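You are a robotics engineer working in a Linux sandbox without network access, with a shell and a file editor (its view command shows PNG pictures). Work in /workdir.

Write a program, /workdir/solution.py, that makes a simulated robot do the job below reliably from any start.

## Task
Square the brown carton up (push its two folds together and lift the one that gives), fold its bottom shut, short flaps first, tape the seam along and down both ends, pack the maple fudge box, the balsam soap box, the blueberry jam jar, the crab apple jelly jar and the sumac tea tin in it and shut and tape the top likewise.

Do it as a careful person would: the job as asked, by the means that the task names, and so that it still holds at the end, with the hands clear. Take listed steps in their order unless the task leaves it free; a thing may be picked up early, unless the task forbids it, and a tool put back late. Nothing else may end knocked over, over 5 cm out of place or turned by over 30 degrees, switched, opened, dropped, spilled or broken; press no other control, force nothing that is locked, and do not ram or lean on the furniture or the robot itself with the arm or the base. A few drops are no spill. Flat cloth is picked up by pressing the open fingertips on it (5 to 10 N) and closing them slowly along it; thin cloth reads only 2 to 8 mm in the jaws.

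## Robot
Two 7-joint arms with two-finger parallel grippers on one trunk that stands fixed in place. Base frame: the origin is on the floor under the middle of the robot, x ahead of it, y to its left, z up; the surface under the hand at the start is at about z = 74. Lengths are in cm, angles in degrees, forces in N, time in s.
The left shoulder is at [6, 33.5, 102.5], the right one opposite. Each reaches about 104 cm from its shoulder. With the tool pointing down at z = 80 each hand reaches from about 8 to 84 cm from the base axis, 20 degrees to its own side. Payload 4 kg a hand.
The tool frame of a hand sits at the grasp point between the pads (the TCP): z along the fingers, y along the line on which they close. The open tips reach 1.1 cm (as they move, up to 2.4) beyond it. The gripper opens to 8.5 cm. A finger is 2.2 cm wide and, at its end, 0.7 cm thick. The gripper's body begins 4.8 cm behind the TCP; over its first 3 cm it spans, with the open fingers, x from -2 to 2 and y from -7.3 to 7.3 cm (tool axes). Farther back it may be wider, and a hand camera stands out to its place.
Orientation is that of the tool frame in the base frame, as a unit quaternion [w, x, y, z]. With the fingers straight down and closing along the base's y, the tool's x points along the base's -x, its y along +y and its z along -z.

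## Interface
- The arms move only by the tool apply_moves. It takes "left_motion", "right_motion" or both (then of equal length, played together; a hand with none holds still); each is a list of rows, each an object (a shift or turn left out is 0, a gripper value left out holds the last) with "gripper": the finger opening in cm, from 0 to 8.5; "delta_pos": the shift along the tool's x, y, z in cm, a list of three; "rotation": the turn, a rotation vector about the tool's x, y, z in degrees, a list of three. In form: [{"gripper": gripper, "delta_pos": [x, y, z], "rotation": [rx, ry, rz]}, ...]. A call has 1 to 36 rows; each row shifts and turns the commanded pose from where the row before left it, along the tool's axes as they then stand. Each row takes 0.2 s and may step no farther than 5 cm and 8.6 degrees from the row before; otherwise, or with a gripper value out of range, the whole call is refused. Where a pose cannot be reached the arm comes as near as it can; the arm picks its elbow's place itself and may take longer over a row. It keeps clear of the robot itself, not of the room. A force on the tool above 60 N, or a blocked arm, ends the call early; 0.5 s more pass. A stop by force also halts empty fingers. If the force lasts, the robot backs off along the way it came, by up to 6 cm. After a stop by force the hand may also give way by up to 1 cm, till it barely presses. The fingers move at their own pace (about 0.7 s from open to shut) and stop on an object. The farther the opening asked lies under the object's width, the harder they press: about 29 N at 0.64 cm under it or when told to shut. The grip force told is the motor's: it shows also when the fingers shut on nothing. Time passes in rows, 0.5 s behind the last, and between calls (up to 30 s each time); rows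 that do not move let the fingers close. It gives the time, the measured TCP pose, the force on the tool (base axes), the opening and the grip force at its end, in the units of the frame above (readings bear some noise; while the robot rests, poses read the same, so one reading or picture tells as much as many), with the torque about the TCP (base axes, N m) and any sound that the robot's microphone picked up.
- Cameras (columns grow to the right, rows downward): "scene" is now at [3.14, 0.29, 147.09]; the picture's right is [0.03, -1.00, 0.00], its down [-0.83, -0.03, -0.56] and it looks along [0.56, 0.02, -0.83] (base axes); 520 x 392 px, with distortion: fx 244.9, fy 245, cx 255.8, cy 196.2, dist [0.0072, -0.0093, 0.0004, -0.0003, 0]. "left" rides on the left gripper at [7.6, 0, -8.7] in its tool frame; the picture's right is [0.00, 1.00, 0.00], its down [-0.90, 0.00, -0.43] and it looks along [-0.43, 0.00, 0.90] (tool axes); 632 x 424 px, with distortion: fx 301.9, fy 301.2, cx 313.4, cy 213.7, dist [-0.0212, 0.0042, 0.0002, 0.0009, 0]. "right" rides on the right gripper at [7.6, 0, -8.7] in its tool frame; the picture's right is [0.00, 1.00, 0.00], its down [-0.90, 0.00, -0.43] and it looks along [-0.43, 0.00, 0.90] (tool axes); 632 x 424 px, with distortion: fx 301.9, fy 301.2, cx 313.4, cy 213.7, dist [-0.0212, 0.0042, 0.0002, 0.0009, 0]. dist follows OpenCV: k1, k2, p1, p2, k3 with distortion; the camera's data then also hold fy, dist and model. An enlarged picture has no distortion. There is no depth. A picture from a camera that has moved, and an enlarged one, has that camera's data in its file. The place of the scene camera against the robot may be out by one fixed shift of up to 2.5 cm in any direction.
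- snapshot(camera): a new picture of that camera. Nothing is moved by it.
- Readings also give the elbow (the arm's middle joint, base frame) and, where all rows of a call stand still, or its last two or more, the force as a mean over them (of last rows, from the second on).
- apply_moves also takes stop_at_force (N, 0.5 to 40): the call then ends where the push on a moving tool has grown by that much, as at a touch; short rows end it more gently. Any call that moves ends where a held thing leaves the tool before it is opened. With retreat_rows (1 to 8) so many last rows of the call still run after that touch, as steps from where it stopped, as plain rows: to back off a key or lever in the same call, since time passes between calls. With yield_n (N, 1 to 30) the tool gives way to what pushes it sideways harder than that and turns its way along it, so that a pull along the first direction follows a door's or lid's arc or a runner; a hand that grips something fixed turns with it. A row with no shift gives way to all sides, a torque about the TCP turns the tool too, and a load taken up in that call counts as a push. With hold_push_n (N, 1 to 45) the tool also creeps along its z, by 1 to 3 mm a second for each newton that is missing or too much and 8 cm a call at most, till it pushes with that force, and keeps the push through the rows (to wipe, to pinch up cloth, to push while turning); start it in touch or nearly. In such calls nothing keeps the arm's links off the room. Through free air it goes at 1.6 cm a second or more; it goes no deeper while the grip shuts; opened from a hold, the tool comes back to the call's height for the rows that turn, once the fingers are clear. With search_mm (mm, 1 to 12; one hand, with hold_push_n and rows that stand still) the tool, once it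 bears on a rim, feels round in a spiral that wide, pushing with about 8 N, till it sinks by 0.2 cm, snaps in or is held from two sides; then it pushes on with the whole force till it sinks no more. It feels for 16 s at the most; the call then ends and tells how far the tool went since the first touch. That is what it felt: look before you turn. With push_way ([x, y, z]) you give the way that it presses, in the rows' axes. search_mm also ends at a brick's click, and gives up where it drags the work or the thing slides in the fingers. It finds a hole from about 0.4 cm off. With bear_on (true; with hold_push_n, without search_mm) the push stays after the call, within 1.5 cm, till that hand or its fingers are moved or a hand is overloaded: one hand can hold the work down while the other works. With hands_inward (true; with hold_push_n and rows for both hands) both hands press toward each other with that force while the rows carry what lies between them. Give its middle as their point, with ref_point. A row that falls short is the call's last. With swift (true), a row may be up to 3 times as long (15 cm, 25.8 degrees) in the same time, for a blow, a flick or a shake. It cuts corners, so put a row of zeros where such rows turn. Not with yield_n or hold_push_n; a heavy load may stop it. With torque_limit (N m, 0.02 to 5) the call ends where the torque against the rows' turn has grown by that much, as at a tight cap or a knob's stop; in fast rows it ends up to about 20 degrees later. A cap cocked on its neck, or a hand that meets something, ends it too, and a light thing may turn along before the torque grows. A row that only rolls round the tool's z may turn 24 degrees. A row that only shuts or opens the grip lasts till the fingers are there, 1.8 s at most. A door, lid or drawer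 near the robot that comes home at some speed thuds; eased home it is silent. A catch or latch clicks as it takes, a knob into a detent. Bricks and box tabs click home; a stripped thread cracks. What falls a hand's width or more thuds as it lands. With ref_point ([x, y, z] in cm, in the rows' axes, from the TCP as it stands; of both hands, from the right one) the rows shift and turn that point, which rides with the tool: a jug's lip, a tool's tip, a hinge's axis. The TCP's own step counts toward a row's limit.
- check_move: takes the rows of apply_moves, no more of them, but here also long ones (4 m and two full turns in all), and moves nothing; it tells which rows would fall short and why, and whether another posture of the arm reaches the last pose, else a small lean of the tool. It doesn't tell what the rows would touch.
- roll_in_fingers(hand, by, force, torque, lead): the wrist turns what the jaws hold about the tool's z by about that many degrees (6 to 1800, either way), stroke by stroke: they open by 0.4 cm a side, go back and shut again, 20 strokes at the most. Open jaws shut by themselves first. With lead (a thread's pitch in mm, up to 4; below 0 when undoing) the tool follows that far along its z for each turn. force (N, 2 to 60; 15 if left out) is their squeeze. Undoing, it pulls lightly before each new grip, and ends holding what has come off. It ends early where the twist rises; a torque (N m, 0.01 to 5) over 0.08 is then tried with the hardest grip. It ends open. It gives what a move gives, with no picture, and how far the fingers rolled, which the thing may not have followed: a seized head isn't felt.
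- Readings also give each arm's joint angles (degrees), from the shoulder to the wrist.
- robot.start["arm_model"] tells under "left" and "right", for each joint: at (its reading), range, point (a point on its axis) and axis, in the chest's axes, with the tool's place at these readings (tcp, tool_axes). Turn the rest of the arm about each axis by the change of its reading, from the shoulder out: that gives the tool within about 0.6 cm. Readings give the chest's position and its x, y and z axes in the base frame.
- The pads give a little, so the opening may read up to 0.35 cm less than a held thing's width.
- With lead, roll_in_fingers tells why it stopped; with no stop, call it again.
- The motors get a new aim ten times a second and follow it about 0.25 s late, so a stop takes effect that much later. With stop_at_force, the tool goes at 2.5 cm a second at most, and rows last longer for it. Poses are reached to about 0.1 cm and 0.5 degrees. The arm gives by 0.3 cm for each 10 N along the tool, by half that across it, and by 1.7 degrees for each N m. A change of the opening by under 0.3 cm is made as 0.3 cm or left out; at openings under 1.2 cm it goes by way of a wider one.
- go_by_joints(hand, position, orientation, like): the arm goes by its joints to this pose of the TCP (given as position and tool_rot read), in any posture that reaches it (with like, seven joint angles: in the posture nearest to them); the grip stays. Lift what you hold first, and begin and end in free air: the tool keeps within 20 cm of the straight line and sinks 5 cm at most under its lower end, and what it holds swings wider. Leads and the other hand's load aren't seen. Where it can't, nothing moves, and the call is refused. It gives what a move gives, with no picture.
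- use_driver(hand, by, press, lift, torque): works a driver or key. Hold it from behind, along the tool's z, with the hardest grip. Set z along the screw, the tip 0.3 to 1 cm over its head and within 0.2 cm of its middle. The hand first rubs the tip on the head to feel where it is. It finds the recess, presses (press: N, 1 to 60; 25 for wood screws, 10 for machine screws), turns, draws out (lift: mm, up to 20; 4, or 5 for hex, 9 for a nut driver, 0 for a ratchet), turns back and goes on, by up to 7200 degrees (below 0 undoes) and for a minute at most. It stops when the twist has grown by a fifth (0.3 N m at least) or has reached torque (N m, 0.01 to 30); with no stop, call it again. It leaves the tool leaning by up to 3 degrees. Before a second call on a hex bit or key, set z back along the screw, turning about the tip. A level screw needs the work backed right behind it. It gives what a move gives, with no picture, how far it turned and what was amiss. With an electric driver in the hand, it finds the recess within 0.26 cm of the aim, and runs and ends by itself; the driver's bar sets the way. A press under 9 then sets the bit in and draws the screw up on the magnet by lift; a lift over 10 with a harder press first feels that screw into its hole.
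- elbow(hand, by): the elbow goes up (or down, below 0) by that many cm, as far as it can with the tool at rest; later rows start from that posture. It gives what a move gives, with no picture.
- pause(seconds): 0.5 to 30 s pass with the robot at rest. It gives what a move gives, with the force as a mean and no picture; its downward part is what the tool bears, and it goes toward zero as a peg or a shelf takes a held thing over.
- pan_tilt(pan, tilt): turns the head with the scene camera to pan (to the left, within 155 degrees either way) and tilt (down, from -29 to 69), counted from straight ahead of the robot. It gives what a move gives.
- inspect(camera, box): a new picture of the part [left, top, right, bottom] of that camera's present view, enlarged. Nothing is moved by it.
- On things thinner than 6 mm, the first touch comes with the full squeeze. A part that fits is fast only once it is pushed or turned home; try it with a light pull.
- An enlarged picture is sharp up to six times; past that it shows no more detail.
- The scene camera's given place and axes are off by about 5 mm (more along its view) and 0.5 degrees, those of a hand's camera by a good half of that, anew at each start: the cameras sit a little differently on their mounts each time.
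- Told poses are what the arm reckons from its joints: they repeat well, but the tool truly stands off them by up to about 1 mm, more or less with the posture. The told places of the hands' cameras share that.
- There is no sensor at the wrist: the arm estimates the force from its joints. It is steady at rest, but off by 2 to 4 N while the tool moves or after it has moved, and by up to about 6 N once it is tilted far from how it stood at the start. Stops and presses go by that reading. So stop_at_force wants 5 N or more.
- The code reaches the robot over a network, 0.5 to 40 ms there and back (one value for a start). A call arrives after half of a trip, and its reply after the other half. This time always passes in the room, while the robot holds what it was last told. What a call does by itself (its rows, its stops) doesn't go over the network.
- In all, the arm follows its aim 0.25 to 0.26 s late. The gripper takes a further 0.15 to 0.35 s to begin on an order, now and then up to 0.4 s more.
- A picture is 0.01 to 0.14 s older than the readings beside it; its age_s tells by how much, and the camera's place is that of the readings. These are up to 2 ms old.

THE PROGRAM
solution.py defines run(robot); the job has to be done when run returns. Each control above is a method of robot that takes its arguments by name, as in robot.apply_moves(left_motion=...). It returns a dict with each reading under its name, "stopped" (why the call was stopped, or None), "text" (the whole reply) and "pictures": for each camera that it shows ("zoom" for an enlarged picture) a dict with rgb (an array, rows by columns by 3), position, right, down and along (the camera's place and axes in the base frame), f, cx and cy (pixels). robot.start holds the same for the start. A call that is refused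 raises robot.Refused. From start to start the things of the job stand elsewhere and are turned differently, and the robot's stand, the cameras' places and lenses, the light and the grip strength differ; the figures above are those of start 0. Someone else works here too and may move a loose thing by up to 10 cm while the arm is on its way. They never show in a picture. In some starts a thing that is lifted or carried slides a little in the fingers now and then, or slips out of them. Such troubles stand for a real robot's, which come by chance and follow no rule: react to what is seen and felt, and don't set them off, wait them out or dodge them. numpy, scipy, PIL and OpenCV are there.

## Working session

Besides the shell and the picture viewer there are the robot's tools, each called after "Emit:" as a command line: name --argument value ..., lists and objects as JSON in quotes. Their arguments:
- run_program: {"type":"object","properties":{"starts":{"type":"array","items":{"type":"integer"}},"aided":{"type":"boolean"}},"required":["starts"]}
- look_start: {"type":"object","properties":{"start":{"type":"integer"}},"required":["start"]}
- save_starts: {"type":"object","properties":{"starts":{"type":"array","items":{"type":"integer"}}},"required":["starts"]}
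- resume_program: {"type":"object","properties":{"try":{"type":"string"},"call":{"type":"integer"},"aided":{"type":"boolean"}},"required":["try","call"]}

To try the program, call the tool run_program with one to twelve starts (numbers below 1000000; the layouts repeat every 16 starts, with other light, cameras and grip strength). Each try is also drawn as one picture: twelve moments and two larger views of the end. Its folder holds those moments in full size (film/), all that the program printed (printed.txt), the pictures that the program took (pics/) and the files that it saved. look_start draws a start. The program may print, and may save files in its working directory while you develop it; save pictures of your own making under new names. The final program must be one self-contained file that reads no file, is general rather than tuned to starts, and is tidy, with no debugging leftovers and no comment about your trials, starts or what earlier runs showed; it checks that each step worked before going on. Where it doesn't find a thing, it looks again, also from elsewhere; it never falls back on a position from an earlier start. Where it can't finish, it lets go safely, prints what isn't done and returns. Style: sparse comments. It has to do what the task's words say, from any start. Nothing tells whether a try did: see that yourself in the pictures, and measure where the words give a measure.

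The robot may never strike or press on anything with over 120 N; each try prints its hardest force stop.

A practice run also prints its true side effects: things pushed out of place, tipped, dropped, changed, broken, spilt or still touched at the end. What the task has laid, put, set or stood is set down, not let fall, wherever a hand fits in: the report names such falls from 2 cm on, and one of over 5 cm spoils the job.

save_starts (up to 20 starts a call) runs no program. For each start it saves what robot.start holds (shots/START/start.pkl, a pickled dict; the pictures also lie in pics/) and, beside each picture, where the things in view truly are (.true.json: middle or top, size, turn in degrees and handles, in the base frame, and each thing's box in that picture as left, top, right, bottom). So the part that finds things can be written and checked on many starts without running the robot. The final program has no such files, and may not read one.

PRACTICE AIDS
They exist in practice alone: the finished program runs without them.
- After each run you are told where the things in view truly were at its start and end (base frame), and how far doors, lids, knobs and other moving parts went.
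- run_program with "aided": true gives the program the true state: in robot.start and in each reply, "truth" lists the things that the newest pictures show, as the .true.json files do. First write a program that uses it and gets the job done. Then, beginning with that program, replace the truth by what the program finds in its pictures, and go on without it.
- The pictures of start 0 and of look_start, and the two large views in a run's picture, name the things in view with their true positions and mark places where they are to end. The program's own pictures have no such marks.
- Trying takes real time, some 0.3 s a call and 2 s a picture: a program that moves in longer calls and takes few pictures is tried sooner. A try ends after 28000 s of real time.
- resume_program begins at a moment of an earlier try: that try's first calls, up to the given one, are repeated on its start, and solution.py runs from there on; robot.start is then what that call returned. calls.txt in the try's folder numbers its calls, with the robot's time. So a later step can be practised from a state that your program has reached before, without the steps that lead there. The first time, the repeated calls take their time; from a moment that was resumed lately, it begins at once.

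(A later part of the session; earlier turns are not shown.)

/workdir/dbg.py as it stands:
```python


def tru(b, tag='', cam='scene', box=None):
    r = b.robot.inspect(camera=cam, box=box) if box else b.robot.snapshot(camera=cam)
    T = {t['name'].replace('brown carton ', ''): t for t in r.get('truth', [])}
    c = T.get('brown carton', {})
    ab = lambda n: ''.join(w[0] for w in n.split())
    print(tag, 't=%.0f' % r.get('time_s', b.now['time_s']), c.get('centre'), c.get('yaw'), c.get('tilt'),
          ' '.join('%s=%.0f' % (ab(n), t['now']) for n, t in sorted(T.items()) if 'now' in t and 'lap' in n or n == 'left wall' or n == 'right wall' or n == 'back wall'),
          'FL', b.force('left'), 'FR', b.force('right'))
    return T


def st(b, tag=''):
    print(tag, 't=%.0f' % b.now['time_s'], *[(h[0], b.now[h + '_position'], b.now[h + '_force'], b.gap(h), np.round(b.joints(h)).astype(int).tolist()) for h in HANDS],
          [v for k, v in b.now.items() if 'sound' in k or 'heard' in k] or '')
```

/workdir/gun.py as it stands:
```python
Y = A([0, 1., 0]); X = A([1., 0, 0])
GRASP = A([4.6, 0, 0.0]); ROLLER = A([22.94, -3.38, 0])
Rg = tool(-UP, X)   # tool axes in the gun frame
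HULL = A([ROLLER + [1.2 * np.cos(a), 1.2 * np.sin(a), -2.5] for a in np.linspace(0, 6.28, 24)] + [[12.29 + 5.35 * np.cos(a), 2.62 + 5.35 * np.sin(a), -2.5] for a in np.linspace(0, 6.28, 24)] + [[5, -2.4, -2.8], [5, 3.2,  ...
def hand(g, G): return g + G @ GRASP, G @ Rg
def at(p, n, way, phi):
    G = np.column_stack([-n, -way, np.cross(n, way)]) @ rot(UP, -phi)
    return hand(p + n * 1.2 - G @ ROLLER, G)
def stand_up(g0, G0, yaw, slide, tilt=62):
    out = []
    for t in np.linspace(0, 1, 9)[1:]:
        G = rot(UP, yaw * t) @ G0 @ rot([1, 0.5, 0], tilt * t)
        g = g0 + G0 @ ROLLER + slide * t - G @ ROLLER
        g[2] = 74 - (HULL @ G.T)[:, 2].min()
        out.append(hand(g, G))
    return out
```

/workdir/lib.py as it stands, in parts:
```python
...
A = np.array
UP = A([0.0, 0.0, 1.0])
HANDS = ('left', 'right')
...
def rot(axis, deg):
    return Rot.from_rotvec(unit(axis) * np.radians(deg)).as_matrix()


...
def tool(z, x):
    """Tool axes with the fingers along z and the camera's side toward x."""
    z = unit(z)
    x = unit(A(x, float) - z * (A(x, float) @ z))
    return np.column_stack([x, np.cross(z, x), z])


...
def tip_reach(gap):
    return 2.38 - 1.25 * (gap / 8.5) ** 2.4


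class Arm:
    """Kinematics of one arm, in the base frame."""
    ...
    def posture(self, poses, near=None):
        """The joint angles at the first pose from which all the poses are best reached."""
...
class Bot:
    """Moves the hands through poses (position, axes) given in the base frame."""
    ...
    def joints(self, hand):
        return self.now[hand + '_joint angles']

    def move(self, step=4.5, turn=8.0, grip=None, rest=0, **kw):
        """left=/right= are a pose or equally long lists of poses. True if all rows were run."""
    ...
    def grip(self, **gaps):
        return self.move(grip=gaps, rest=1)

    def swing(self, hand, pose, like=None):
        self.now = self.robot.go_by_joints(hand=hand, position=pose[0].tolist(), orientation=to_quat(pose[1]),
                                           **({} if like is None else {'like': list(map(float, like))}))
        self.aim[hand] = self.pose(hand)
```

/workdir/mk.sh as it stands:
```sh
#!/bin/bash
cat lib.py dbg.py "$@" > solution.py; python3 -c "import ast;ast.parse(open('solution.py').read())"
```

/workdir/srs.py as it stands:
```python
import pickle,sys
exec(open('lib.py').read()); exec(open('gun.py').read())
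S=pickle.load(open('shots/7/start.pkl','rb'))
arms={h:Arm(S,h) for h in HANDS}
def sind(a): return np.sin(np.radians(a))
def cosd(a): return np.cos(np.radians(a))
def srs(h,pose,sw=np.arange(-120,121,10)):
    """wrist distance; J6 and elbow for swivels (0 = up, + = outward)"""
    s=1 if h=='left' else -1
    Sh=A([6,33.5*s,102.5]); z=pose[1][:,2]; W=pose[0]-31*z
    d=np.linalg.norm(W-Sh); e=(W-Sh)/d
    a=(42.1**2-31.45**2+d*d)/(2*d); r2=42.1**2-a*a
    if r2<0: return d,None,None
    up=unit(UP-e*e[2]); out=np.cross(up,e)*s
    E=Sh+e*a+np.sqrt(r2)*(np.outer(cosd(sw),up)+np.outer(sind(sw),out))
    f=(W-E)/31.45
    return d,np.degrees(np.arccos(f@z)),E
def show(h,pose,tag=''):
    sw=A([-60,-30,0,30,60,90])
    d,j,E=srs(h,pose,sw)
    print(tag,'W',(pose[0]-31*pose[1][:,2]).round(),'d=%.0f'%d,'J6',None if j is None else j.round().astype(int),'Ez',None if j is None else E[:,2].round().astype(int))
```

```bash
cd /workdir
cat > e.py <<'EOF'
X, Y = A([1., 0, 0]), A([0, 1., 0])
def sind(a): return np.sin(np.radians(a))
def cosd(a): return np.cos(np.radians(a))

def run(robot):
    b = Bot(robot)
    arms = {h: Arm(robot.start, h) for h in HANDS}
    c = A([42.2, -23.4, 82.83])
    g = 6.0
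    def clamp(h, c, C, d):
        s = 1 if h == 'left' else -1
        return c + C @ A([0, s * (12.33 + tip_reach(g) + d), 3.2]), C @ tool(-Y * s, UP)
    c1 = A([44, -20, 87.5])
    def cpose(t):
        C = rot(Y, 90 * t)
        p = c + (c1 - c) * t
        p[2] = 74 + 13.5 * sind(90 * t) + 8.83 * cosd(90 * t) + 1.5
        return p, C
    I = np.eye(3)
    for h in HANDS:
        p, R = clamp(h, c, I, 3)
        path = [(p + UP * 20, R), (p, R)] + [clamp(h, *cpose(t), 0) for t in (0, .25, .5, .75, 1)]
        cost, q = arms[h].posture(path, b.joints(h))
        print(h, cost, q, b.joints(h))
        a, Ra = b.aim[h]
        b.move(**{h: [(a + Y * (3 if h == 'left' else 0) + UP * 3, Ra), (A([44, a[1] + (4 if h == 'left' else -10), 106]), Ra)]}, grip={h: g})
        b.swing(h, path[0], q)
    tru(b, 'swung')
    b.move(**{h: clamp(h, c, I, 3) for h in HANDS}, step=3)
    b.move(**{h: clamp(h, c, I, -0.5) for h in HANDS}, step=0.6, rest=2)
    tru(b, 'clamped'); st(b)
    b.move(**{h: [clamp(h, *cpose(t), -0.5) for t in np.linspace(0, 0.5, 5)] for h in HANDS}, step=2, turn=5)
    tru(b, 'half')
    b.move(**{h: [clamp(h, *cpose(t), -0.5) for t in np.linspace(0.5, 1, 5)] for h in HANDS}, step=2, turn=5)
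    tru(b, 'up')
    b.move(**{h: clamp(h, c1, rot(Y, 90), -0.5) for h in HANDS}, step=0.5, rest=2)
    tru(b, 'down')
    b.move(**{h: clamp(h, c1, rot(Y, 90), 3) for h in HANDS}, step=0.6)
    T = tru(b, 'free'); st(b)
    for n, t in T.items(): print(n, t.get('centre'), t.get('pivot'), t.get('axis'), t.get('now'))
EOF
./mk.sh e.py
```

```text
(no output)
```

Emit:
resume_program --try "runs/021_start7" --call 55 --aided true

```text
start 7: the program ran to its end; ended at 140 s after 16 calls; force stops 0; side effects: none; picture: runs/022_start7/film.png
truly, at the start (base frame, cm): brown carton middle [42.0, -9.5, 74.2], turned -90.0 degrees; maple fudge box middle [49.1, 7.8, 75.7], turned -24.0 degrees; brown carton inside top [37.5, -9.5, 82.8], turned -90.0 degrees; balsam soap box middle [48.7, 28.8, 75.4], turned -76.0 degrees; blueberry jam jar middle [61.5, 16.0, 77.0], turned -51.0 degrees; crab apple jelly jar middle [28.8, 28.1, 77.0], turned 13.0 degrees; sumac tea tin middle [28.4, 7.9, 77.1], turned -94.0 degrees; brown carton back top flap middle [51.4, -26.5, 75.2], turned to 0.0 degrees (shut 90.0, open 0.0); brown carton front top flap middle [51.4, -9.5, 74.2], turned to 0.0 degrees (shut 90.0, open 0.0); brown carton left top flap middle [51.0, -6.0, 74.9], turned to 0.0 degrees (shut 90.0, open 0.0); brown carton back wall middle [42.0, -26.5, 75.2], turned to 178.0 degrees (shut 90.0, open 0.0); brown carton left wall middle [42.0, -6.0, 74.9], turned to 2.0 degrees (shut 90.0, open 0.0); brown carton back bottom flap middle [32.6, -26.5, 75.2], turned to 0.0 degrees (shut 90.0, open 0.0); brown carton front bottom flap middle [32.6, -9.5, 74.2], turned to 0.0 degrees (shut 90.0, open 0.0); brown carton left bottom flap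 middle [33.0, -6.0, 74.9], turned to 0.0 degrees (shut 90.0, open 0.0); carton leaflet middle [82.9, -18.0, 87.3], turned -90.0 degrees
truly, at the end (base frame, cm): brown carton middle [35.3, -19.6, 87.6], turned -90.0 degrees; maple fudge box middle [49.1, 7.8, 75.7], turned -24.0 degrees; brown carton inside top [44.0, -19.6, 92.1], turned -90.0 degrees; balsam soap box middle [48.7, 28.8, 75.4], turned -76.0 degrees; blueberry jam jar middle [61.5, 16.0, 77.0], turned -51.0 degrees; crab apple jelly jar middle [28.8, 28.1, 77.0], turned 13.0 degrees; sumac tea tin middle [28.4, 7.9, 77.1], turned -94.0 degrees; brown carton left wall middle [44.0, -7.8, 87.6], turned to 87.3 degrees (shut 90.0, open 0.0); brown carton right wall middle [44.0, -32.1, 87.6], turned to 87.3 degrees (shut 90.0, open 0.0); brown carton left top flap middle [44.0, -7.8, 78.7], turned to 0.0 degrees (shut 90.0, open 0.0); brown carton right bottom flap middle [44.0, -32.1, 96.6], turned to -0.0 degrees (shut 90.0, open 0.0); brown carton right top flap middle [44.0, -32.1, 78.7], turned to -0.0 degrees (shut 90.0, open 0.0); brown carton left bottom flap middle [43.8, -11.7, 94.2], turned to 64.9 degrees (shut 90.0, open 0.0); brown carton back wall middle [52.7, -20.4, 87.6], turned to 92.7 degrees (shut 90.0, open 0.0); brown carton back bottom flap middle [52.7, -20.4, 97.0], turned to 0.0 degrees (shut 90.0, open 0.0); brown carton back top flap middle [52.7, -20.4, 78.3], turned to 0.0 degrees (shut 90.0, open 0.0)
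truly, parts that move: brown carton back top flap turns from 90 (shut) to 0 (open) degrees: 0 at the start, 0 to 0 on the way, 0 at the end; brown carton front top flap turns from 90 (shut) to 0 (open) degrees: 0 at the start, 0 to 0 on the way, 0 at the end; brown carton left top flap turns from 90 (shut) to 0 (open) degrees: 0 at the start, 0 to 0 on the way, 0 at the end; brown carton back wall turns from 90 (shut) to 0 (open) degrees: 178 at the start, 88.5 to 178 on the way, 92.7 at the end; brown carton left wall turns from 90 (shut) to 0 (open) degrees: 2 at the start, 2 to 91.5 on the way, 87.3 at the end; brown carton back bottom flap turns from 90 (shut) to 0 (open) degrees: 0 at the start, 0 to 0 on the way, 0 at the end; brown carton front bottom flap turns from 90 (shut) to 0 (open) degrees: 0 at the start, -0.5 to 0 on the way, -0.3 at the end; brown carton left bottom flap turns from 90 (shut) to 0 (open) degrees: 0 at the start, 0 to 124.9 on the way, 64.9 at the end
19092655 -18.61810626] [22.0, 48.6, -43.5, 139.4, -23.6, -44.3, 136.5]
right 0.6279590521363658 [-75.58378605  64.59426241 -55.54893113  87.73534617 -29.01221002
  93.726455   119.61849837] [-14.7, 16.6, -16.1, 112.2, -18.9, 53.0, -79.1]
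swung t=126 None None None bbf=0 btf=0 bw=93 fbf=-0 lbf=65 ltf=0 lw=87 rbf=-0 FL [ 3.6  2.4 -0.5] FR [4.7 2.8 0.1]
clamped t=131 None None None bbf=0 btf=0 bw=92 fbf=-0 lbf=65 ltf=0 lw=88 rbf=-0 FL [ 0.7 14.6  3.1] FR [  5.2 -11.2   1. ]
 t=131 ('l', [42.29, -9.2, 86.02], [0.7, 14.6, 3.1], 6.12, [7, 71, -13, 113, 78, -79, 5]) ('r', [42.41, -37.66, 86.05], [5.2, -11.2, 1.0], 6.16, [-71, 85, -48, 87, -16, 82, 132]) 
half t=134 [37.1, -21.6, 85.1] -90.0 45 bbf=0 btf=0 bw=91 lbf=65 ltf=0 lw=89 rbf=-0 rtf=-0 rw=89 FL [ 2.1 11.4 -1. ] FR [  5.9 -10.7  -0.9]
up t=137 [35.4, -19.9, 88.9] -90.0 90 bbf=0 btf=0 bw=91 lbf=65 ltf=0 lw=89 rbf=-0 rtf=-0 rw=89 FL [ 1.5 10.2 -0.3] FR [ 5.  -9.3  0.7]
down t=139 [35.5, -20.0, 87.7] -90.0 90 bbf=0 btf=0 bw=90 lbf=65 ltf=0 lw=90 rbf=-0 rtf=-0 rw=90 FL [ 0.7 12.1  2.2] FR [ 6.3 -9.5  1.9]
!! stopped in row 4 (left hand): the held thing left the tool; the commanded pose is now the measured one []
free t=140 [35.3, -19.6, 87.6] -90.0 90 bbf=0 btf=0 bw=93 lbf=65 ltf=0 lw=87 rbf=-0 rtf=-0 rw=87 FL [ 3.5  1.5 -1.7] FR [ 3.7  3.  -0.6]
 t=140 ('l', [47.15, -4.64, 87.47], [3.5, 1.5, -1.7], 5.04, [-2, 69, -15, 107, 87, -76, -94]) ('r', [47.23, -35.52, 87.59], [3.7, 3.0, -0.6], 6.01, [-54, 75, -26, 83, -38, 91, 57]) 
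brown carton [35.3, -19.6, 87.6] None None None
maple fudge box [49.1, 7.8, 75.7] None None None
inside None None None None
balsam soap box [48.7, 28.8, 75.4] None None None
blueberry jam jar [61.5, 16.0, 77.0] None None None
crab apple jelly jar [28.8, 28.1, 77.0] None None None
sumac tea tin [28.4, 7.9, 77.1] None None None
left wall [44.0, -7.8, 87.6] [52.5, -8.4, 87.6] [0.0, 0.0, 1.0] 87.3
right wall [44.0, -32.1, 87.6] [35.5, -31.6, 87.6] [0.0, 0.0, 1.0] 87.3
left top flap [44.0, -7.8, 78.7] [44.0, -7.8, 83.0] [-1.0, 0.05, 0.0] 0.0
right bottom flap [44.0, -32.1, 96.6] [44.0, -32.1, 92.3] [-1.0, 0.05, 0.0] -0.0
right top flap [44.0, -32.1, 78.7] [44.0, -32.1, 83.0] [1.0, -0.05, 0.0] -0.0
left bottom flap [43.8, -11.7, 94.2] [44.0, -7.8, 92.3] [1.0, -0.05, 0.0] 64.9
back wall [52.7, -20.4, 87.6] [52.5, -32.4, 87.6] [0.0, 0.0, 1.0] 92.7
back bottom flap [52.7, -20.4, 97.0] [52.7, -20.4, 92.7] [0.0, -1.0, 0.0] 0.0
back top flap [52.7, -20.4, 78.3] [52.7, -20.4, 82.6] [0.0, 1.0, 0.0] 0.0
```

```bash
cd /workdir
tail -3 runs/022_start7/calls.txt; cat > e.py <<'EOF'
X, Y = A([1., 0, 0]), A([0, 1., 0])
def sind(a): return np.sin(np.radians(a))
def cosd(a): return np.cos(np.radians(a))
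def touch(p, n, R, gap):
    """Pose with the fingertips resting on the surface at p."""
    return p + n * (1.1 * abs(R[:, 0] @ n) + (gap / 2 + 0.7) * abs(R[:, 1] @ n)) - R[:, 2] * tip_reach(gap), R

def run(robot):
    b = Bot(robot)
    arms = {h: Arm(robot.start, h) for h in HANDS}
    c = A([44, -20, 92.7])
    def frame(yaw): return rot(UP, yaw) @ X, rot(UP, yaw) @ Y
    def pinch(c, yaw, up=0):
        s, l = frame(yaw)
        return c + l * 8.67 + UP * (4.6 + up), tool(-UP, s)
    c0 = A([44, -19.6, 92.7])
    s, l = frame(15)
    def short(e, a, r=6.8):
        d, n = UP * cosd(a) - e * s * sind(a), e * s * cosd(a) + UP * sind(a)
        return touch(c + s * 12 * e - UP * 0.4 - l * 2.5 + d * r + n * 0.33, n, tool(-UP, -s), 0)
    def long(e, a, r=6.0, gap=5):
        d, n = UP * cosd(a) - e * l * sind(a), e * l * cosd(a) + UP * sind(a)
        return touch(c + l * 8.5 * e + d * r + n * 0.33, n, tool(-UP * cosd(35) - e * l * sind(35), e * l), gap)
    def hold(h): return touch(c - l * 4.5 + UP * h, UP, tool(-UP, -l), 8.5)
    def up(P, h): return P[0] + UP * h, P[1]
    b.move(left=(b.aim['left'][0] + Y * 3, b.aim['left'][1]), right=(b.aim['right'][0] - Y * 3, b.aim['right'][1]))
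    b.move(left=up(b.aim['left'], 22), right=up(b.aim['right'], 22))
    pl = [pinch(c0, 90, 20), pinch(c0, 90), pinch(c, 50), pinch(c, 15), pinch(c, 15, 8), up(long(1, -10), 6), long(1, 0), long(1, 90)]
    pr = [up(short(1, 0), 20), short(1, 0), short(1, 130), up(short(-1, 0), 6), short(-1, 0), short(-1, 130), hold(12), hold(0), hold(12), up(long(-1, -10), 6), long(-1, 0), long(-1, 90)]
    cost, q = arms['left'].posture(pl, b.joints('left')); print(cost, q)
    b.swing('left', pl[0], q)
    b.move(left=pinch(c0, 90), grip={'left': 5}, step=2.5)
    b.grip(left=0)
    tru(b, 'pinched'); st(b)
    b.move(left=[pinch(c0 + (c - c0) * t, 90 - 75 * t) for t in np.linspace(0, 1, 8)[1:]], step=2, turn=5)
    tru(b, 'turned')
    cost, q = arms['right'].posture(pr, b.joints('right')); print(cost, q)
    b.swing('right', pr[0], q)
    b.grip(right=0)
    for e in (1, -1):
        b.move(right=[up(short(e, -10), 6), short(e, -10)])
        b.move(right=[short(e, a) for a in range(0, 136, 15)], step=2, rest=2)
        tru(b, e)
        b.move(right=(b.aim['right'][0] * [1, 1, 0] + UP * (c[2] + 14), b.aim['right'][1]))
        tru(b, 'released')
    b.move(right=hold(12), grip={'right': 8.5})
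    b.move(right=hold(-0.3), step=2, rest=2)
    tru(b, 'hold')
    b.grip(left=5)
    b.move(left=[pinch(c, 15, 8), up(long(1, -15), 6), long(1, -10)], step=3)
    b.move(left=[long(1, a) for a in range(0, 91, 10)], step=1.5, rest=2)
    tru(b, 'long 1')
    b.move(right=[hold(12), up(long(-1, -15), 6)], grip={'right': 8.5})
    b.move(right=long(-1, -10), grip={'right': 5}, step=3)
    tru(b, 'right out')
    b.move(right=[long(-1, a) for a in range(0, 91, 10)], step=1.5, rest=2)
    T = tru(b, 'long 2'); st(b)
    for n, t in T.items(): print(n, t.get('centre'), t.get('pivot'), t.get('axis'), t.get('now'))
EOF
./mk.sh e.py
```

```text
69 138.9 s snapshot
70 139.9 s apply_moves
71 139.9 s snapshot
```

Emit:
resume_program --try "runs/022_start7" --call 71 --aided true

```text
start 7: the program crashed; ended at 143 s after 3 calls; force stops 0; side effects: none; picture: runs/023_start7/film.png
truly, at the start (base frame, cm): brown carton middle [42.0, -9.5, 74.2], turned -90.0 degrees; maple fudge box middle [49.1, 7.8, 75.7], turned -24.0 degrees; brown carton inside top [37.5, -9.5, 82.8], turned -90.0 degrees; balsam soap box middle [48.7, 28.8, 75.4], turned -76.0 degrees; blueberry jam jar middle [61.5, 16.0, 77.0], turned -51.0 degrees; crab apple jelly jar middle [28.8, 28.1, 77.0], turned 13.0 degrees; sumac tea tin middle [28.4, 7.9, 77.1], turned -94.0 degrees; brown carton back top flap middle [51.4, -26.5, 75.2], turned to 0.0 degrees (shut 90.0, open 0.0); brown carton front top flap middle [51.4, -9.5, 74.2], turned to 0.0 degrees (shut 90.0, open 0.0); brown carton left top flap middle [51.0, -6.0, 74.9], turned to 0.0 degrees (shut 90.0, open 0.0); brown carton back wall middle [42.0, -26.5, 75.2], turned to 178.0 degrees (shut 90.0, open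 0.0); brown carton left wall middle [42.0, -6.0, 74.9], turned to 2.0 degrees (shut 90.0, open 0.0); brown carton back bottom flap middle [32.6, -26.5, 75.2], turned to 0.0 degrees (shut 90.0, open 0.0); brown carton front bottom flap middle [32.6, -9.5, 74.2], turned to 0.0 degrees (shut 90.0, open 0.0); brown carton left bottom flap middle [33.0, -6.0, 74.9], turned to 0.0 degrees (shut 90.0, open 0.0); carton leaflet middle [82.9, -18.0, 87.3], turned -90.0 degrees
truly, at the end (base frame, cm): brown carton middle [35.3, -19.5, 87.6], turned -90.0 degrees; maple fudge box middle [49.1, 7.8, 75.7], turned -24.0 degrees; brown carton inside top [44.0, -19.5, 92.1], turned -90.0 degrees; balsam soap box middle [48.7, 28.8, 75.4], turned -76.0 degrees; blueberry jam jar middle [61.5, 16.0, 77.0], turned -51.0 degrees; crab apple jelly jar middle [28.8, 28.1, 77.0], turned 13.0 degrees; sumac tea tin middle [28.4, 7.9, 77.1], turned -94.0 degrees; brown carton right bottom flap middle [44.0, -32.1, 96.6], turned to -0.0 degrees (shut 90.0, open 0.0); brown carton left bottom flap middle [43.8, -11.6, 94.2], turned to 64.9 degrees (shut 90.0, open 0.0); brown carton back bottom flap middle [52.7, -20.3, 97.0], turned to 0.0 degrees (shut 90.0, open 0.0); brown carton left wall middle [44.0, -7.7, 87.6], turned to 87.3 degrees (shut 90.0, open 0.0); brown carton right wall middle [44.0, -32.1, 87.6], turned to 87.3 degrees (shut 90.0, open 0.0); brown carton front bottom flap middle [35.3, -19.5, 97.0], turned to -0.6 degrees (shut 90.0, open 0.0); brown carton back wall middle [52.7, -20.3, 87.6], turned to 92.7 degrees (shut 90.0, open 0.0); brown carton left top flap middle [44.0, -7.7, 78.7], turned to 0.0 degrees (shut 90.0, open 0.0); brown carton right top flap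 middle [44.0, -32.1, 78.7], turned to -0.0 degrees (shut 90.0, open 0.0)
truly, parts that move: brown carton back top flap turns from 90 (shut) to 0 (open) degrees: 0 at the start, -0.1 to 0.1 on the way, -0.1 at the end; brown carton front top flap turns from 90 (shut) to 0 (open) degrees: 0 at the start, 0 to 0 on the way, 0 at the end; brown carton left top flap turns from 90 (shut) to 0 (open) degrees: 0 at the start, 0 to 0 on the way, 0 at the end; brown carton back wall turns from 90 (shut) to 0 (open) degrees: 178 at the start, 90.5 to 178 on the way, 92.7 at the end; brown carton left wall turns from 90 (shut) to 0 (open) degrees: 2 at the start, 2 to 89.5 on the way, 87.3 at the end; brown carton back bottom flap turns from 90 (shut) to 0 (open) degrees: 0 at the start, 0 to 0 on the way, 0 at the end; brown carton front bottom flap turns from 90 (shut) to 0 (open) degrees: 0 at the start, -0.6 to 0 on the way, -0.6 at the end; brown carton left bottom flap turns from 90 (shut) to 0 (open) degrees: 0 at the start, 0 to 65 on the way, 64.9 at the end
inf None
Traceback (most recent call last):
  File "solution.py", line 227, in run
    b.swing('left', pl[0], q)
    ~~~~~~~^^^^^^^^^^^^^^^^^^
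  File "solution.py", line 178, in swing
    self.now = self.robot.go_by_joints(hand=hand, position=pose[0].tolist(), orientation=to_quat(pose[1]),
               ~~~~~~~~~~~~~~~~~~~~~~~^^^^^^^^^^^^^^^^^^^^^^^^^^^^^^^^^^^^^^^^^^^^^^^^^^^^^^^^^^^^^^^^^^^^
Refused: it found no way there; nothing moved
```

```bash
cd /workdir && cat > t.py <<'EOF'
exec(open('srs.py').read())
src=open('e.py').read()
exec(src.split('def run')[0])
import textwrap
body=textwrap.dedent(src.split("for h in HANDS}\n")[1].split("    b.move(left=(b.aim")[0])
exec(body)
pl = [pinch(c0, 90, 20),pinch(c0, 90, 8), pinch(c0, 90), pinch(c, 50), pinch(c, 15), pinch(c, 15, 8), up(long(1, -10), 6), long(1, 0), long(1, 90)]
pr = [up(short(1, 0), 12), short(1, 0), short(1, 130), up(short(-1, 0), 6), short(-1, 0), short(-1, 130), hold(12), hold(0), hold(12), up(long(-1, -10), 6), long(-1, 0), long(-1, 90)]
for p in pl: show('left',p)
for p in pr: show('right',p)
print(arms['left'].posture(pl[1:]),arms['left'].posture(pl[1:6]),arms['left'].posture(pl[6:]))
print(arms['right'].posture(pr))
EOF
python3 t.py
```

```text
 W [ 35. -20. 148.] d=76 J6 None Ez None
 W [ 35. -20. 136.] d=69 J6 [106  99  97  99 106 117] Ez [127 131 133 131 127 122]
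 W [ 35. -20. 128.] d=66 J6 [ 96  86  82  86  96 110] Ez [125 131 133 131 125 118]
 W [ 37. -14. 128.] d=63 J6 [ 93  82  77  82  93 109] Ez [127 133 135 133 127 118]
 W [ 42. -12. 128.] d=63 J6 [ 93  82  78  82  93 109] Ez [126 133 135 133 126 118]
 W [ 42. -12. 136.] d=67 J6 [104  95  91  95 104 116] Ez [129 134 136 134 129 122]
 W [ 36.   9. 131.] d=49 J6 [85 61 42 39 54 77] Ez [133 140 143 140 133 122]
 W [ 37.   8. 126.] d=46 J6 [81 55 34 30 48 73] Ez [130 139 142 139 130 118]
 W [ 38.   1. 121.] d=50 J6 [74 49 28 26 46 71] Ez [127 136 139 136 127 115]
 W [ 58. -19. 144.] d=68 J6 [113 105 102 105 113 124] Ez [132 136 138 136 132 127]
 W [ 58. -19. 132.] d=61 J6 [ 96  84  80  84  96 112] Ez [129 136 138 136 129 121]
 W [ 51. -21. 122.] d=50 J6 [ 80  63  56  63  80 102] Ez [127 136 139 136 127 115]
 W [ 32. -26. 138.] d=45 J6 [ 95  83  79  83  95 110] Ez [136 142 144 142 136 127]
 W [ 32. -26. 132.] d=40 J6 [ 86  73  67  73  86 104] Ez [135 142 145 142 135 125]
 W [ 39. -24. 122.] d=39 J6 [75 56 48 56 75 99] Ez [130 140 143 140 130 117]
 W [ 45. -24. 137.] d=53 J6 [ 95  82  78  82  95 113] Ez [134 141 144 141 134 124]
 W [ 45. -24. 125.] d=46 J6 [ 81  63  56  63  81 103] Ez [130 139 142 139 130 118]
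 W [ 45. -24. 137.] d=53 J6 [ 95  82  78  82  95 113] Ez [134 141 144 141 134 124]
 W [ 52. -49. 131.] d=56 J6 [125 107  94  87  88  96] Ez [131 138 141 138 131 121]
 W [ 51. -48. 126.] d=53 J6 [119  99  85  77  79  90] Ez [129 137 140 137 129 117]
 W [ 50. -41. 121.] d=48 J6 [112  89  72  62  65  79] Ez [127 137 140 137 127 115]
(np.float64(1.6851215250876035), array([  63.03148489,   43.33834546,    6.76383547,   40.92426846,
         -4.66424286,   95.91914349, -148.60649057])) (np.float64(1.6851215250876035), array([  63.03148489,   43.33834546,    6.76383547,   40.92426846,
         -4.66424286,   95.91914349, -148.60649057])) (np.float64(0.14081583517036317), array([  15.35446324,   15.79616778,  -29.61560991,   98.38467065,
        -16.84132213,   38.98815643, -136.55727076]))
(np.float64(3.396704006278769), array([  -6.85334898,   45.5725728 ,  -74.12735859,   43.96273862,
       -132.34617255, -111.62819075,  -24.02726958]))
```

```bash
cd /workdir && python3 - <<'EOF'
s=open('e.py').read()
s=s.replace("pl = [pinch(c0, 90, 20), pinch(c0, 90),","pl = [(A([38, 18, 104.]), pinch(c0, 90)[1]), pinch(c0, 90, 7), pinch(c0, 90),")
s=s.replace("pr = [up(short(1, 0), 20), short(1, 0),","pr = [(A([42, -55, 104.]), short(1, 0)[1]), up(short(1, -10), 5), short(1, 0),")
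s=s.replace("    b.move(left=pinch(c0, 90), grip={'left': 5}, step=2.5)","    b.move(left=pl[1], grip={'left': 5})\n    b.move(left=pinch(c0, 90), step=2)")
s=s.replace("b.move(left=up(b.aim['left'], 22), right=up(b.aim['right'], 22))","b.move(left=(A([42, 18, 100.]), b.aim['left'][1]), right=(A([42, -50, 100.]), b.aim['right'][1]))")
s=s.replace("up(short(e, -10), 6), short(e, -10)]","up(short(e, -10), 5), short(e, -10)]").replace("UP * (c[2] + 14)","UP * (c[2] + 12.5)")
s=s.replace("    cost, q = arms['right'].posture(pr, b.joints('right')); print(cost, q)\n    b.swing('right', pr[0], q)\n","")
s=s.replace("    cost, q = arms['left'].posture(pl,","    cost, q = arms['right'].posture(pr, b.joints('right')); print(cost, q)\n    b.swing('right', pr[0], q)\n    cost, q = arms['left'].posture(pl,")
open('e.py','w').write(s)
EOF
./mk.sh e.py
```

```text
(no output)
```

Emit:
resume_program --try "runs/022_start7" --call 71 --aided true

```text
start 7: the program ran to its end; ended at 211 s after 33 calls; force stops 0; side effects: gift carton back bottom is still touched; gift carton front bottom is still touched; picture: runs/024_start7/film.png
truly, at the start (base frame, cm): brown carton middle [42.0, -9.5, 74.2], turned -90.0 degrees; maple fudge box middle [49.1, 7.8, 75.7], turned -24.0 degrees; brown carton inside top [37.5, -9.5, 82.8], turned -90.0 degrees; balsam soap box middle [48.7, 28.8, 75.4], turned -76.0 degrees; blueberry jam jar middle [61.5, 16.0, 77.0], turned -51.0 degrees; crab apple jelly jar middle [28.8, 28.1, 77.0], turned 13.0 degrees; sumac tea tin middle [28.4, 7.9, 77.1], turned -94.0 degrees; brown carton back top flap middle [51.4, -26.5, 75.2], turned to 0.0 degrees (shut 90.0, open 0.0); brown carton front top flap middle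 [51.4, -9.5, 74.2], turned to 0.0 degrees (shut 90.0, open 0.0); brown carton left top flap middle [51.0, -6.0, 74.9], turned to 0.0 degrees (shut 90.0, open 0.0); brown carton back wall middle [42.0, -26.5, 75.2], turned to 178.0 degrees (shut 90.0, open 0.0); brown carton left wall middle [42.0, -6.0, 74.9], turned to 2.0 degrees (shut 90.0, open 0.0); brown carton back bottom flap middle [32.6, -26.5, 75.2], turned to 0.0 degrees (shut 90.0, open 0.0); brown carton front bottom flap middle [32.6, -9.5, 74.2], turned to 0.0 degrees (shut 90.0, open 0.0); brown carton left bottom flap middle [33.0, -6.0, 74.9], turned to 0.0 degrees (shut 90.0, open 0.0); carton leaflet middle [82.9, -18.0, 87.3], turned -90.0 degrees
truly, at the end (base frame, cm): brown carton middle [43.8, -18.1, 87.6], turned -166.0 degrees; maple fudge box middle [49.1, 7.8, 75.7], turned -24.0 degrees; brown carton inside top [45.9, -26.5, 92.1], turned -166.0 degrees; balsam soap box middle [48.7, 28.8, 75.4], turned -76.0 degrees; blueberry jam jar middle [61.5, 16.0, 77.0], turned -51.0 degrees; crab apple jelly jar middle [28.8, 28.1, 77.0], turned 13.0 degrees; sumac tea tin middle [28.4, 7.9, 77.1], turned -94.0 degrees; brown carton front bottom flap middle [43.9, -18.3, 97.0], turned to 3.0 degrees (shut 90.0, open 0.0); brown carton right bottom flap middle [38.0, -28.5, 94.0], turned to 67.7 degrees (shut 90.0, open 0.0); brown carton left bottom flap middle [53.8, -24.6, 93.7], turned to 71.0 degrees (shut 90.0, open 0.0); brown carton back bottom flap middle [48.0, -34.5, 97.0], turned to 6.7 degrees (shut 90.0, open 0.0); brown carton back wall middle [48.1, -34.9, 87.6], turned to 89.9 degrees (shut 90.0, open 0.0); brown carton right wall middle [34.1, -29.5, 87.6], turned to 90.1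 degrees (shut 90.0, open 0.0); brown carton left wall middle [57.8, -23.6, 87.6], turned to 90.1 degrees (shut 90.0, open 0.0); brown carton front top flap middle [43.9, -18.2, 78.3], turned to 1.4 degrees (shut 90.0, open 0.0); brown carton back top flap middle [48.1, -34.9, 78.3], turned to 0.0 degrees (shut 90.0, open 0.0)
truly, parts that move: brown carton back top flap turns from 90 (shut) to 0 (open) degrees: 0 at the start, -0.1 to 2.7 on the way, 0 at the end; brown carton front top flap turns from 90 (shut) to 0 (open) degrees: 0 at the start, -1.6 to 1.4 on the way, 1.4 at the end; brown carton left top flap turns from 90 (shut) to 0 (open) degrees: 0 at the start, 0 to 0 on the way, 0 at the end; brown carton back wall turns from 90 (shut) to 0 (open) degrees: 178 at the start, 89.9 to 178 on the way, 89.9 at the end; brown carton left wall turns from 90 (shut) to 0 (open) degrees: 2 at the start, 2 to 90.1 on the way, 90.1 at the end; brown carton back bottom flap turns from 90 (shut) to 0 (open) degrees: 0 at the start, -1.5 to 6.7 on the way, 6.7 at the end; brown carton front bottom flap turns from 90 (shut) to 0 (open) degrees: 0 at the start, -0.6 to 3 on the way, 3 at the end; brown carton left bottom flap turns from 90 (shut) to 0 (open) degrees: 0 at the start, 0 to 131.8 on the way, 71 at the end
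42.0, -11.6, 87.6] -165.0 90 bbf=0 bw=92 fbf=-0 ftf=-0 lbf=65 ltf=0 lw=88 rbf=-0 rw=88 FL [1.3 0.6 0. ] FR [1.9 1.6 0.8]
1 t=181 [42.1, -11.6, 87.6] -164.0 90 bbf=-2 btf=1 bw=93 fbf=0 ftf=-0 lbf=132 ltf=0 lw=87 rbf=-0 FL [2.2 0.6 1.3] FR [-0.6 -0.8  3.6]
released t=182 [42.0, -11.6, 87.6] -165.0 90 bbf=-2 bw=92 fbf=0 ftf=-0 lbf=97 ltf=0 lw=88 rbf=-0 rw=88 FL [ 1.7  1.5 -0.5] FR [ 1.7  0.8 -0.3]
-1 t=190 [42.0, -11.6, 87.6] -165.0 90 bbf=-2 btf=1 bw=92 fbf=-0 lbf=71 lw=88 rbf=130 rtf=-0 rw=88 FL [-1.3 -1.1  0.2] FR [3.2 1.9 2.5]
released t=191 [42.0, -11.6, 87.6] -165.0 90 bbf=-2 bw=92 fbf=0 ftf=0 lbf=71 ltf=0 lw=88 rbf=98 rw=88 FL [0.2 1.1 0.9] FR [ 0.8  0.2 -0.2]
hold t=196 [42.0, -11.6, 87.6] -165.0 90 bbf=-2 btf=1 bw=92 fbf=0 ftf=0 lbf=89 lw=88 rbf=89 rw=88 FL [-0.6  1.4  0.1] FR [ 1.1 -1.1  5. ]
long 1 t=205 [44.0, -18.4, 87.6] -165.0 90 bbf=-1 btf=3 bw=92 fbf=2 ftf=-2 lbf=89 lw=88 rbf=89 rtf=-0 rw=88 FL [-0.4  2.1  2.3] FR [ 1.9 -1.2  4.2]
right out t=208 [44.1, -18.5, 87.6] -165.0 90 bbf=-1 btf=2 bw=92 fbf=1 ftf=-1 lbf=87 lw=88 rbf=67 rw=88 FL [0.7 0.9 0.9] FR [ 1.8 -0.2  1.4]
long 2 t=211 [43.8, -18.1, 87.6] -166.0 90 bbf=7 btf=0 bw=90 fbf=3 ftf=1 lbf=71 lw=90 rbf=68 rtf=-0 rw=90 FL [-2.6  6.   3.1] FR [ 4.9 -7.7  7.4]
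 t=211 ('l', [43.02, -16.07, 95.15], [-2.6, 6.0, 3.1], 5.04, [43, 29, -2, 97, -35, 28, -122]) ('r', [45.21, -24.05, 95.69], [4.9, -7.7, 7.4], 5.0, [21, 32, 48, 101, -48, 87, -32]) 
brown carton [43.8, -18.1, 87.6] None None None
maple fudge box [49.1, 7.8, 75.7] None None None
balsam soap box [48.7, 28.8, 75.4] None None None
blueberry jam jar [61.5, 16.0, 77.0] None None None
crab apple jelly jar [28.8, 28.1, 77.0] None None None
sumac tea tin [28.4, 7.9, 77.1] None None None
front bottom flap [43.9, -18.3, 97.0] [43.8, -18.1, 92.7] [0.97, 0.24, 0.0] 3.0
right bottom flap [38.0, -28.5, 94.0] [34.1, -29.5, 92.3] [-0.24, 0.97, 0.0] 67.7
left bottom flap [53.8, -24.6, 93.7] [57.8, -23.6, 92.3] [0.24, -0.97, 0.0] 71.0
back bottom flap [48.0, -34.5, 97.0] [48.1, -34.9, 92.7] [-0.97, -0.24, 0.0] 6.7
back wall [48.1, -34.9, 87.6] [36.4, -37.7, 87.6] [0.0, 0.0, 1.0] 89.9
right wall [34.1, -29.5, 87.6] [32.2, -21.2, 87.6] [0.0, 0.0, 1.0] 90.1
left wall [57.8, -23.6, 87.6] [59.7, -31.9, 87.6] [0.0, 0.0, 1.0] 90.1
front top flap [43.9, -18.2, 78.3] [43.8, -18.1, 82.6] [-0.97, -0.24, 0.0] 1.4
back top flap [48.1, -34.9, 78.3] [48.1, -34.9, 82.6] [0.97, 0.24, 0.0] 0.0
right top flap [34.1, -29.5, 78.7] [34.1, -29.5, 83.0] [0.24, -0.97, 0.0] -0.0
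```

```bash
cd /workdir
cat > e.py <<'EOF'
X, Y = A([1., 0, 0]), A([0, 1., 0])
def sind(a): return np.sin(np.radians(a))
def cosd(a): return np.cos(np.radians(a))
def touch(p, n, R, gap):
    """Pose with the fingertips resting on the surface at p."""
    return p + n * (1.1 * abs(R[:, 0] @ n) + (gap / 2 + 0.7) * abs(R[:, 1] @ n)) - R[:, 2] * tip_reach(gap), R
def up(P, h): return P[0] + UP * h, P[1]
def back(P, d): return P[0] - P[1][:, 2] * d, P[1]
def frame(yaw): return rot(UP, yaw) @ X, rot(UP, yaw) @ Y

def run(robot):
    b = Bot(robot)
    arms = {h: Arm(robot.start, h) for h in HANDS}
    c = A([44, -20, 92.7])
    s, l = frame(90)
    def short(e, a, r=6.8):
        d, n = UP * cosd(a) - e * s * sind(a), e * s * cosd(a) + UP * sind(a)
        return touch(c + s * 12 * e - UP * 0.4 + l * 2 + d * r + n * 0.33, n, tool(-UP, -s), 0)
    def side(e, a, r=6.5):
        d, n = UP * cosd(a) - e * l * sind(a), e * l * cosd(a) + UP * sind(a)
        return c + l * 8.5 * e + s * 10.6 + d * r + n * 0.17, tool(-s, d)
    def hold(h): return touch(c + l * 4.5 + UP * h, UP, tool(-UP, l), 8.5)
    b.move(left=(b.aim['left'][0] + Y * 3, b.aim['left'][1]), right=(b.aim['right'][0] - Y * 3, b.aim['right'][1]), grip={'left': 5})
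    b.move(left=back(side(-1, 0), 8), right=(A([42, -50, 100.]), b.aim['right'][1]))
    pr = [(A([42, -55, 104.]), short(1, 0)[1]), up(short(-1, -10), 5), short(-1, 0), short(-1, 130), hold(12), hold(0), hold(12)]
    cost, q = arms['right'].posture(pr, b.joints('right')); print(cost, q)
    b.swing('right', pr[0], q)
    b.move(left=side(-1, 0), grip={'right': 0}, step=2)
    b.grip(left=0)
    tru(b, 'pinched'); st(b)
    for e in (-1,):
        b.move(right=[up(short(e, -10), 5), short(e, -10)])
        b.move(right=[short(e, a) for a in range(0, 136, 15)], step=2, rest=2)
        tru(b, e)
        b.move(right=(b.aim['right'][0] * [1, 1, 0] + UP * (c[2] + 12.5), b.aim['right'][1]))
        tru(b, 'released')
    b.move(right=hold(12), grip={'right': 8.5})
    b.move(right=hold(-0.3), step=2, rest=2)
    tru(b, 'hold')
    b.move(left=[side(-1, a) for a in range(0, 76, 15)], turn=5, rest=2)
    tru(b, 'rolled'); st(b)
    b.move(right=[hold(12), (A([42, -50, 104.]), hold(0)[1])], grip={'right': 8.5})
    tru(b, 'right out')
    b.move(left=[side(-1, a) for a in range(75, 34, -10)], turn=5)
    b.grip(left=3)
    b.move(left=back(side(-1, 35), 8), grip={'left': 3}, step=2)
    tru(b, 'left out')
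    b.move(left=back(side(1, 0), 8), grip={'left': 5})
    b.move(left=side(1, 0), step=2)
    b.grip(left=0)
    b.move(left=[side(1, a) for a in range(0, 76, 15)], turn=5, rest=2)
    tru(b, 'rolled'); st(b)
    b.move(left=[side(1, a) for a in range(75, 34, -10)], turn=5)
    b.grip(left=3)
    b.move(left=back(side(1, 35), 8), grip={'left': 3}, step=2)
    T = tru(b, 'left out')
    for n, t in T.items(): print(n, t.get('centre'), t.get('pivot'), t.get('axis'), t.get('now'))
EOF
./mk.sh e.py
```

```text
(no output)
```

Emit:
resume_program --try "runs/022_start7" --call 71 --aided true

```text
start 7: the program ran to its end; ended at 189 s after 31 calls; force stops 0; side effects: none; picture: runs/025_start7/film.png
truly, at the start (base frame, cm): brown carton middle [42.0, -9.5, 74.2], turned -90.0 degrees; maple fudge box middle [49.1, 7.8, 75.7], turned -24.0 degrees; brown carton inside top [37.5, -9.5, 82.8], turned -90.0 degrees; balsam soap box middle [48.7, 28.8, 75.4], turned -76.0 degrees; blueberry jam jar middle [61.5, 16.0, 77.0], turned -51.0 degrees; crab apple jelly jar middle [28.8, 28.1, 77.0], turned 13.0 degrees; sumac tea tin middle [28.4, 7.9, 77.1], turned -94.0 degrees; brown carton back top flap middle [51.4, -26.5, 75.2], turned to 0.0 degrees (shut 90.0, open 0.0); brown carton front top flap middle [51.4, -9.5, 74.2], turned to 0.0 degrees (shut 90.0, open 0.0); brown carton left top flap middle [51.0, -6.0, 74.9], turned to 0.0 degrees (shut 90.0, open 0.0); brown carton back wall middle [42.0, -26.5, 75.2], turned to 178.0 degrees (shut 90.0, open 0.0); brown carton left wall middle [42.0, -6.0, 74.9], turned to 2.0 degrees (shut 90.0, open 0.0); brown carton back bottom flap middle [32.6, -26.5, 75.2], turned to 0.0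 degrees (shut 90.0, open 0.0); brown carton front bottom flap middle [32.6, -9.5, 74.2], turned to 0.0 degrees (shut 90.0, open 0.0); brown carton left bottom flap middle [33.0, -6.0, 74.9], turned to 0.0 degrees (shut 90.0, open 0.0); carton leaflet middle [82.9, -18.0, 87.3], turned -90.0 degrees
truly, at the end (base frame, cm): brown carton middle [35.5, -19.7, 87.6], turned -89.0 degrees; maple fudge box middle [49.1, 7.8, 75.7], turned -24.0 degrees; balsam soap box middle [48.7, 28.8, 75.4], turned -76.0 degrees; blueberry jam jar middle [61.5, 16.0, 77.0], turned -51.0 degrees; crab apple jelly jar middle [28.8, 28.1, 77.0], turned 13.0 degrees; sumac tea tin middle [28.4, 7.9, 77.1], turned -94.0 degrees; brown carton left bottom flap middle [43.9, -12.1, 92.4], turned to 88.5 degrees (shut 90.0, open 0.0); brown carton left wall middle [44.0, -7.7, 87.6], turned to 87.7 degrees (shut 90.0, open 0.0); brown carton front bottom flap middle [37.9, -19.7, 96.3], turned to 34.2 degrees (shut 90.0, open 0.0); brown carton left top flap middle [44.0, -7.7, 78.7], turned to -0.0 degrees (shut 90.0, open 0.0); brown carton back bottom flap middle [50.6, -20.2, 96.4], turned to 30.8 degrees (shut 90.0, open 0.0); brown carton right wall middle [44.3, -32.1, 87.6], turned to 87.7 degrees (shut 90.0, open 0.0); brown carton right bottom flap middle [44.4, -27.8, 92.4], turned to 88.5 degrees (shut 90.0, open 0.0); brown carton back wall middle [52.8, -20.1, 87.6], turned to 92.3 degrees (shut 90.0, open 0.0); brown carton front top flap middle [35.5, -19.7, 78.3], turned to -0.2 degrees (shut 90.0, open 0.0); red tape gun middle [43.8, -52.8, 76.9], turned 5.0 degrees
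truly, parts that move: brown carton back top flap turns from 90 (shut) to 0 (open) degrees: 0 at the start, -0.1 to 1.9 on the way, 1.9 at the end; brown carton front top flap turns from 90 (shut) to 0 (open) degrees: 0 at the start, -0.8 to 1 on the way, -0.2 at the end; brown carton left top flap turns from 90 (shut) to 0 (open) degrees: 0 at the start, 0 to 0 on the way, -0 at the end; brown carton back wall turns from 90 (shut) to 0 (open) degrees: 178 at the start, 92.1 to 178 on the way, 92.3 at the end; brown carton left wall turns from 90 (shut) to 0 (open) degrees: 2 at the start, 2 to 87.9 on the way, 87.7 at the end; brown carton back bottom flap turns from 90 (shut) to 0 (open) degrees: 0 at the start, -0.1 to 72.3 on the way, 30.8 at the end; brown carton front bottom flap turns from 90 (shut) to 0 (open) degrees: 0 at the start, -1.4 to 68.9 on the way, 34.2 at the end; brown carton left bottom flap turns from 90 (shut) to 0 (open) degrees: 0 at the start, 0 to 90.7 on the way, 88.5 at the end
.6] -90.0 90 bbf=-0 bw=93 fbf=-1 ftf=-0 lbf=65 lw=87 rbf=133 rtf=-0 rw=87 FL [ 0.5 -0.3 -0.9] FR [0.9 0.7 4.3]
released t=159 [35.3, -19.6, 87.6] -90.0 90 bbf=-0 btf=1 bw=92 fbf=-1 lbf=65 ltf=-0 lw=88 rbf=86 rw=88 FL [3.2 0.9 0.1] FR [ 1.7 -0.5 -2.3]
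hold t=164 [35.3, -19.5, 87.6] -90.0 90 bbf=0 btf=1 bw=92 fbf=-1 lbf=90 ltf=-0 lw=88 rbf=91 rtf=0 rw=88 FL [ 2.9  1.7 -1.2] FR [-0.1 -0.4  3.3]
rolled t=169 [35.2, -19.5, 87.6] -90.0 90 bbf=72 btf=1 bw=92 fbf=-1 lbf=91 ltf=-0 lw=88 rbf=91 rtf=0 rw=88 FL [4.2 4.8 5.1] FR [-1.1  0.2  0.8]
 t=169 ('l', [46.32, -9.39, 94.73], [4.2, 4.8, 5.1], 0.4, [6, 58, -14, 110, 79, -75, 65]) ('r', [39.58, -19.98, 93.53], [-1.1, 0.2, 0.8], 8.53, [77, 46, 96, 113, -46, 78, -147]) 
right out t=171 [35.1, -19.6, 87.6] -90.0 90 bbf=72 btf=1 bw=92 fbf=-1 ftf=1 lbf=88 ltf=-0 lw=88 rbf=89 FL [4.7 2.9 4.4] FR [-0.2 -0.6 -1.7]
left out t=176 [35.4, -19.5, 87.6] -90.0 90 bbf=35 bw=92 fbf=-1 lbf=83 ltf=-0 lw=88 rbf=89 rw=88 FL [ 2.9  0.5 -1.4] FR [ 0.  -0.2 -1.3]
rolled t=185 [36.0, -19.8, 87.7] -88.0 90 bbf=31 btf=2 bw=92 fbf=69 ftf=-1 lbf=89 ltf=-0 lw=88 rbf=88 FL [ 2.2  2.5 10.5] FR [ 0.9 -0.1 -1.2]
 t=185 ('l', [41.75, -9.45, 95.06], [2.2, 2.5, 10.5], 0.5, [-1, 59, -26, 119, 78, -66, -73]) ('r', [42.02, -50.02, 103.98], [0.9, -0.1, -1.2], 8.53, [29, 30, 85, 94, -30, 84, -122]) 
left out t=189 [35.5, -19.7, 87.6] -89.0 90 bbf=31 bw=92 fbf=34 ftf=-0 lbf=88 ltf=-0 lw=88 rbf=88 rw=88 FL [ 2.6 -0.1 -0.7] FR [ 0.8  0.1 -1.3]
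brown carton [35.5, -19.7, 87.6] None None None
maple fudge box [49.1, 7.8, 75.7] None None None
balsam soap box [48.7, 28.8, 75.4] None None None
blueberry jam jar [61.5, 16.0, 77.0] None None None
crab apple jelly jar [28.8, 28.1, 77.0] None None None
sumac tea tin [28.4, 7.9, 77.1] None None None
left bottom flap [43.9, -12.1, 92.4] [44.0, -7.7, 92.3] [1.0, -0.03, 0.0] 88.5
left wall [44.0, -7.7, 87.6] [52.5, -8.1, 87.6] [0.0, 0.0, 1.0] 87.7
front bottom flap [37.9, -19.7, 96.3] [35.5, -19.7, 92.7] [-0.01, 1.0, 0.0] 34.2
left top flap [44.0, -7.7, 78.7] [44.0, -7.7, 83.0] [-1.0, 0.03, 0.0] -0.0
back bottom flap [50.6, -20.2, 96.4] [52.8, -20.1, 92.7] [0.01, -1.0, 0.0] 30.8
right wall [44.3, -32.1, 87.6] [35.8, -31.7, 87.6] [0.0, 0.0, 1.0] 87.7
right bottom flap [44.4, -27.8, 92.4] [44.3, -32.1, 92.3] [-1.0, 0.03, 0.0] 88.5
back wall [52.8, -20.1, 87.6] [52.8, -32.1, 87.6] [0.0, 0.0, 1.0] 92.3
front top flap [35.5, -19.7, 78.3] [35.5, -19.7, 82.6] [0.01, -1.0, 0.0] -0.2
red tape gun [43.8, -52.8, 76.9] None None None
```

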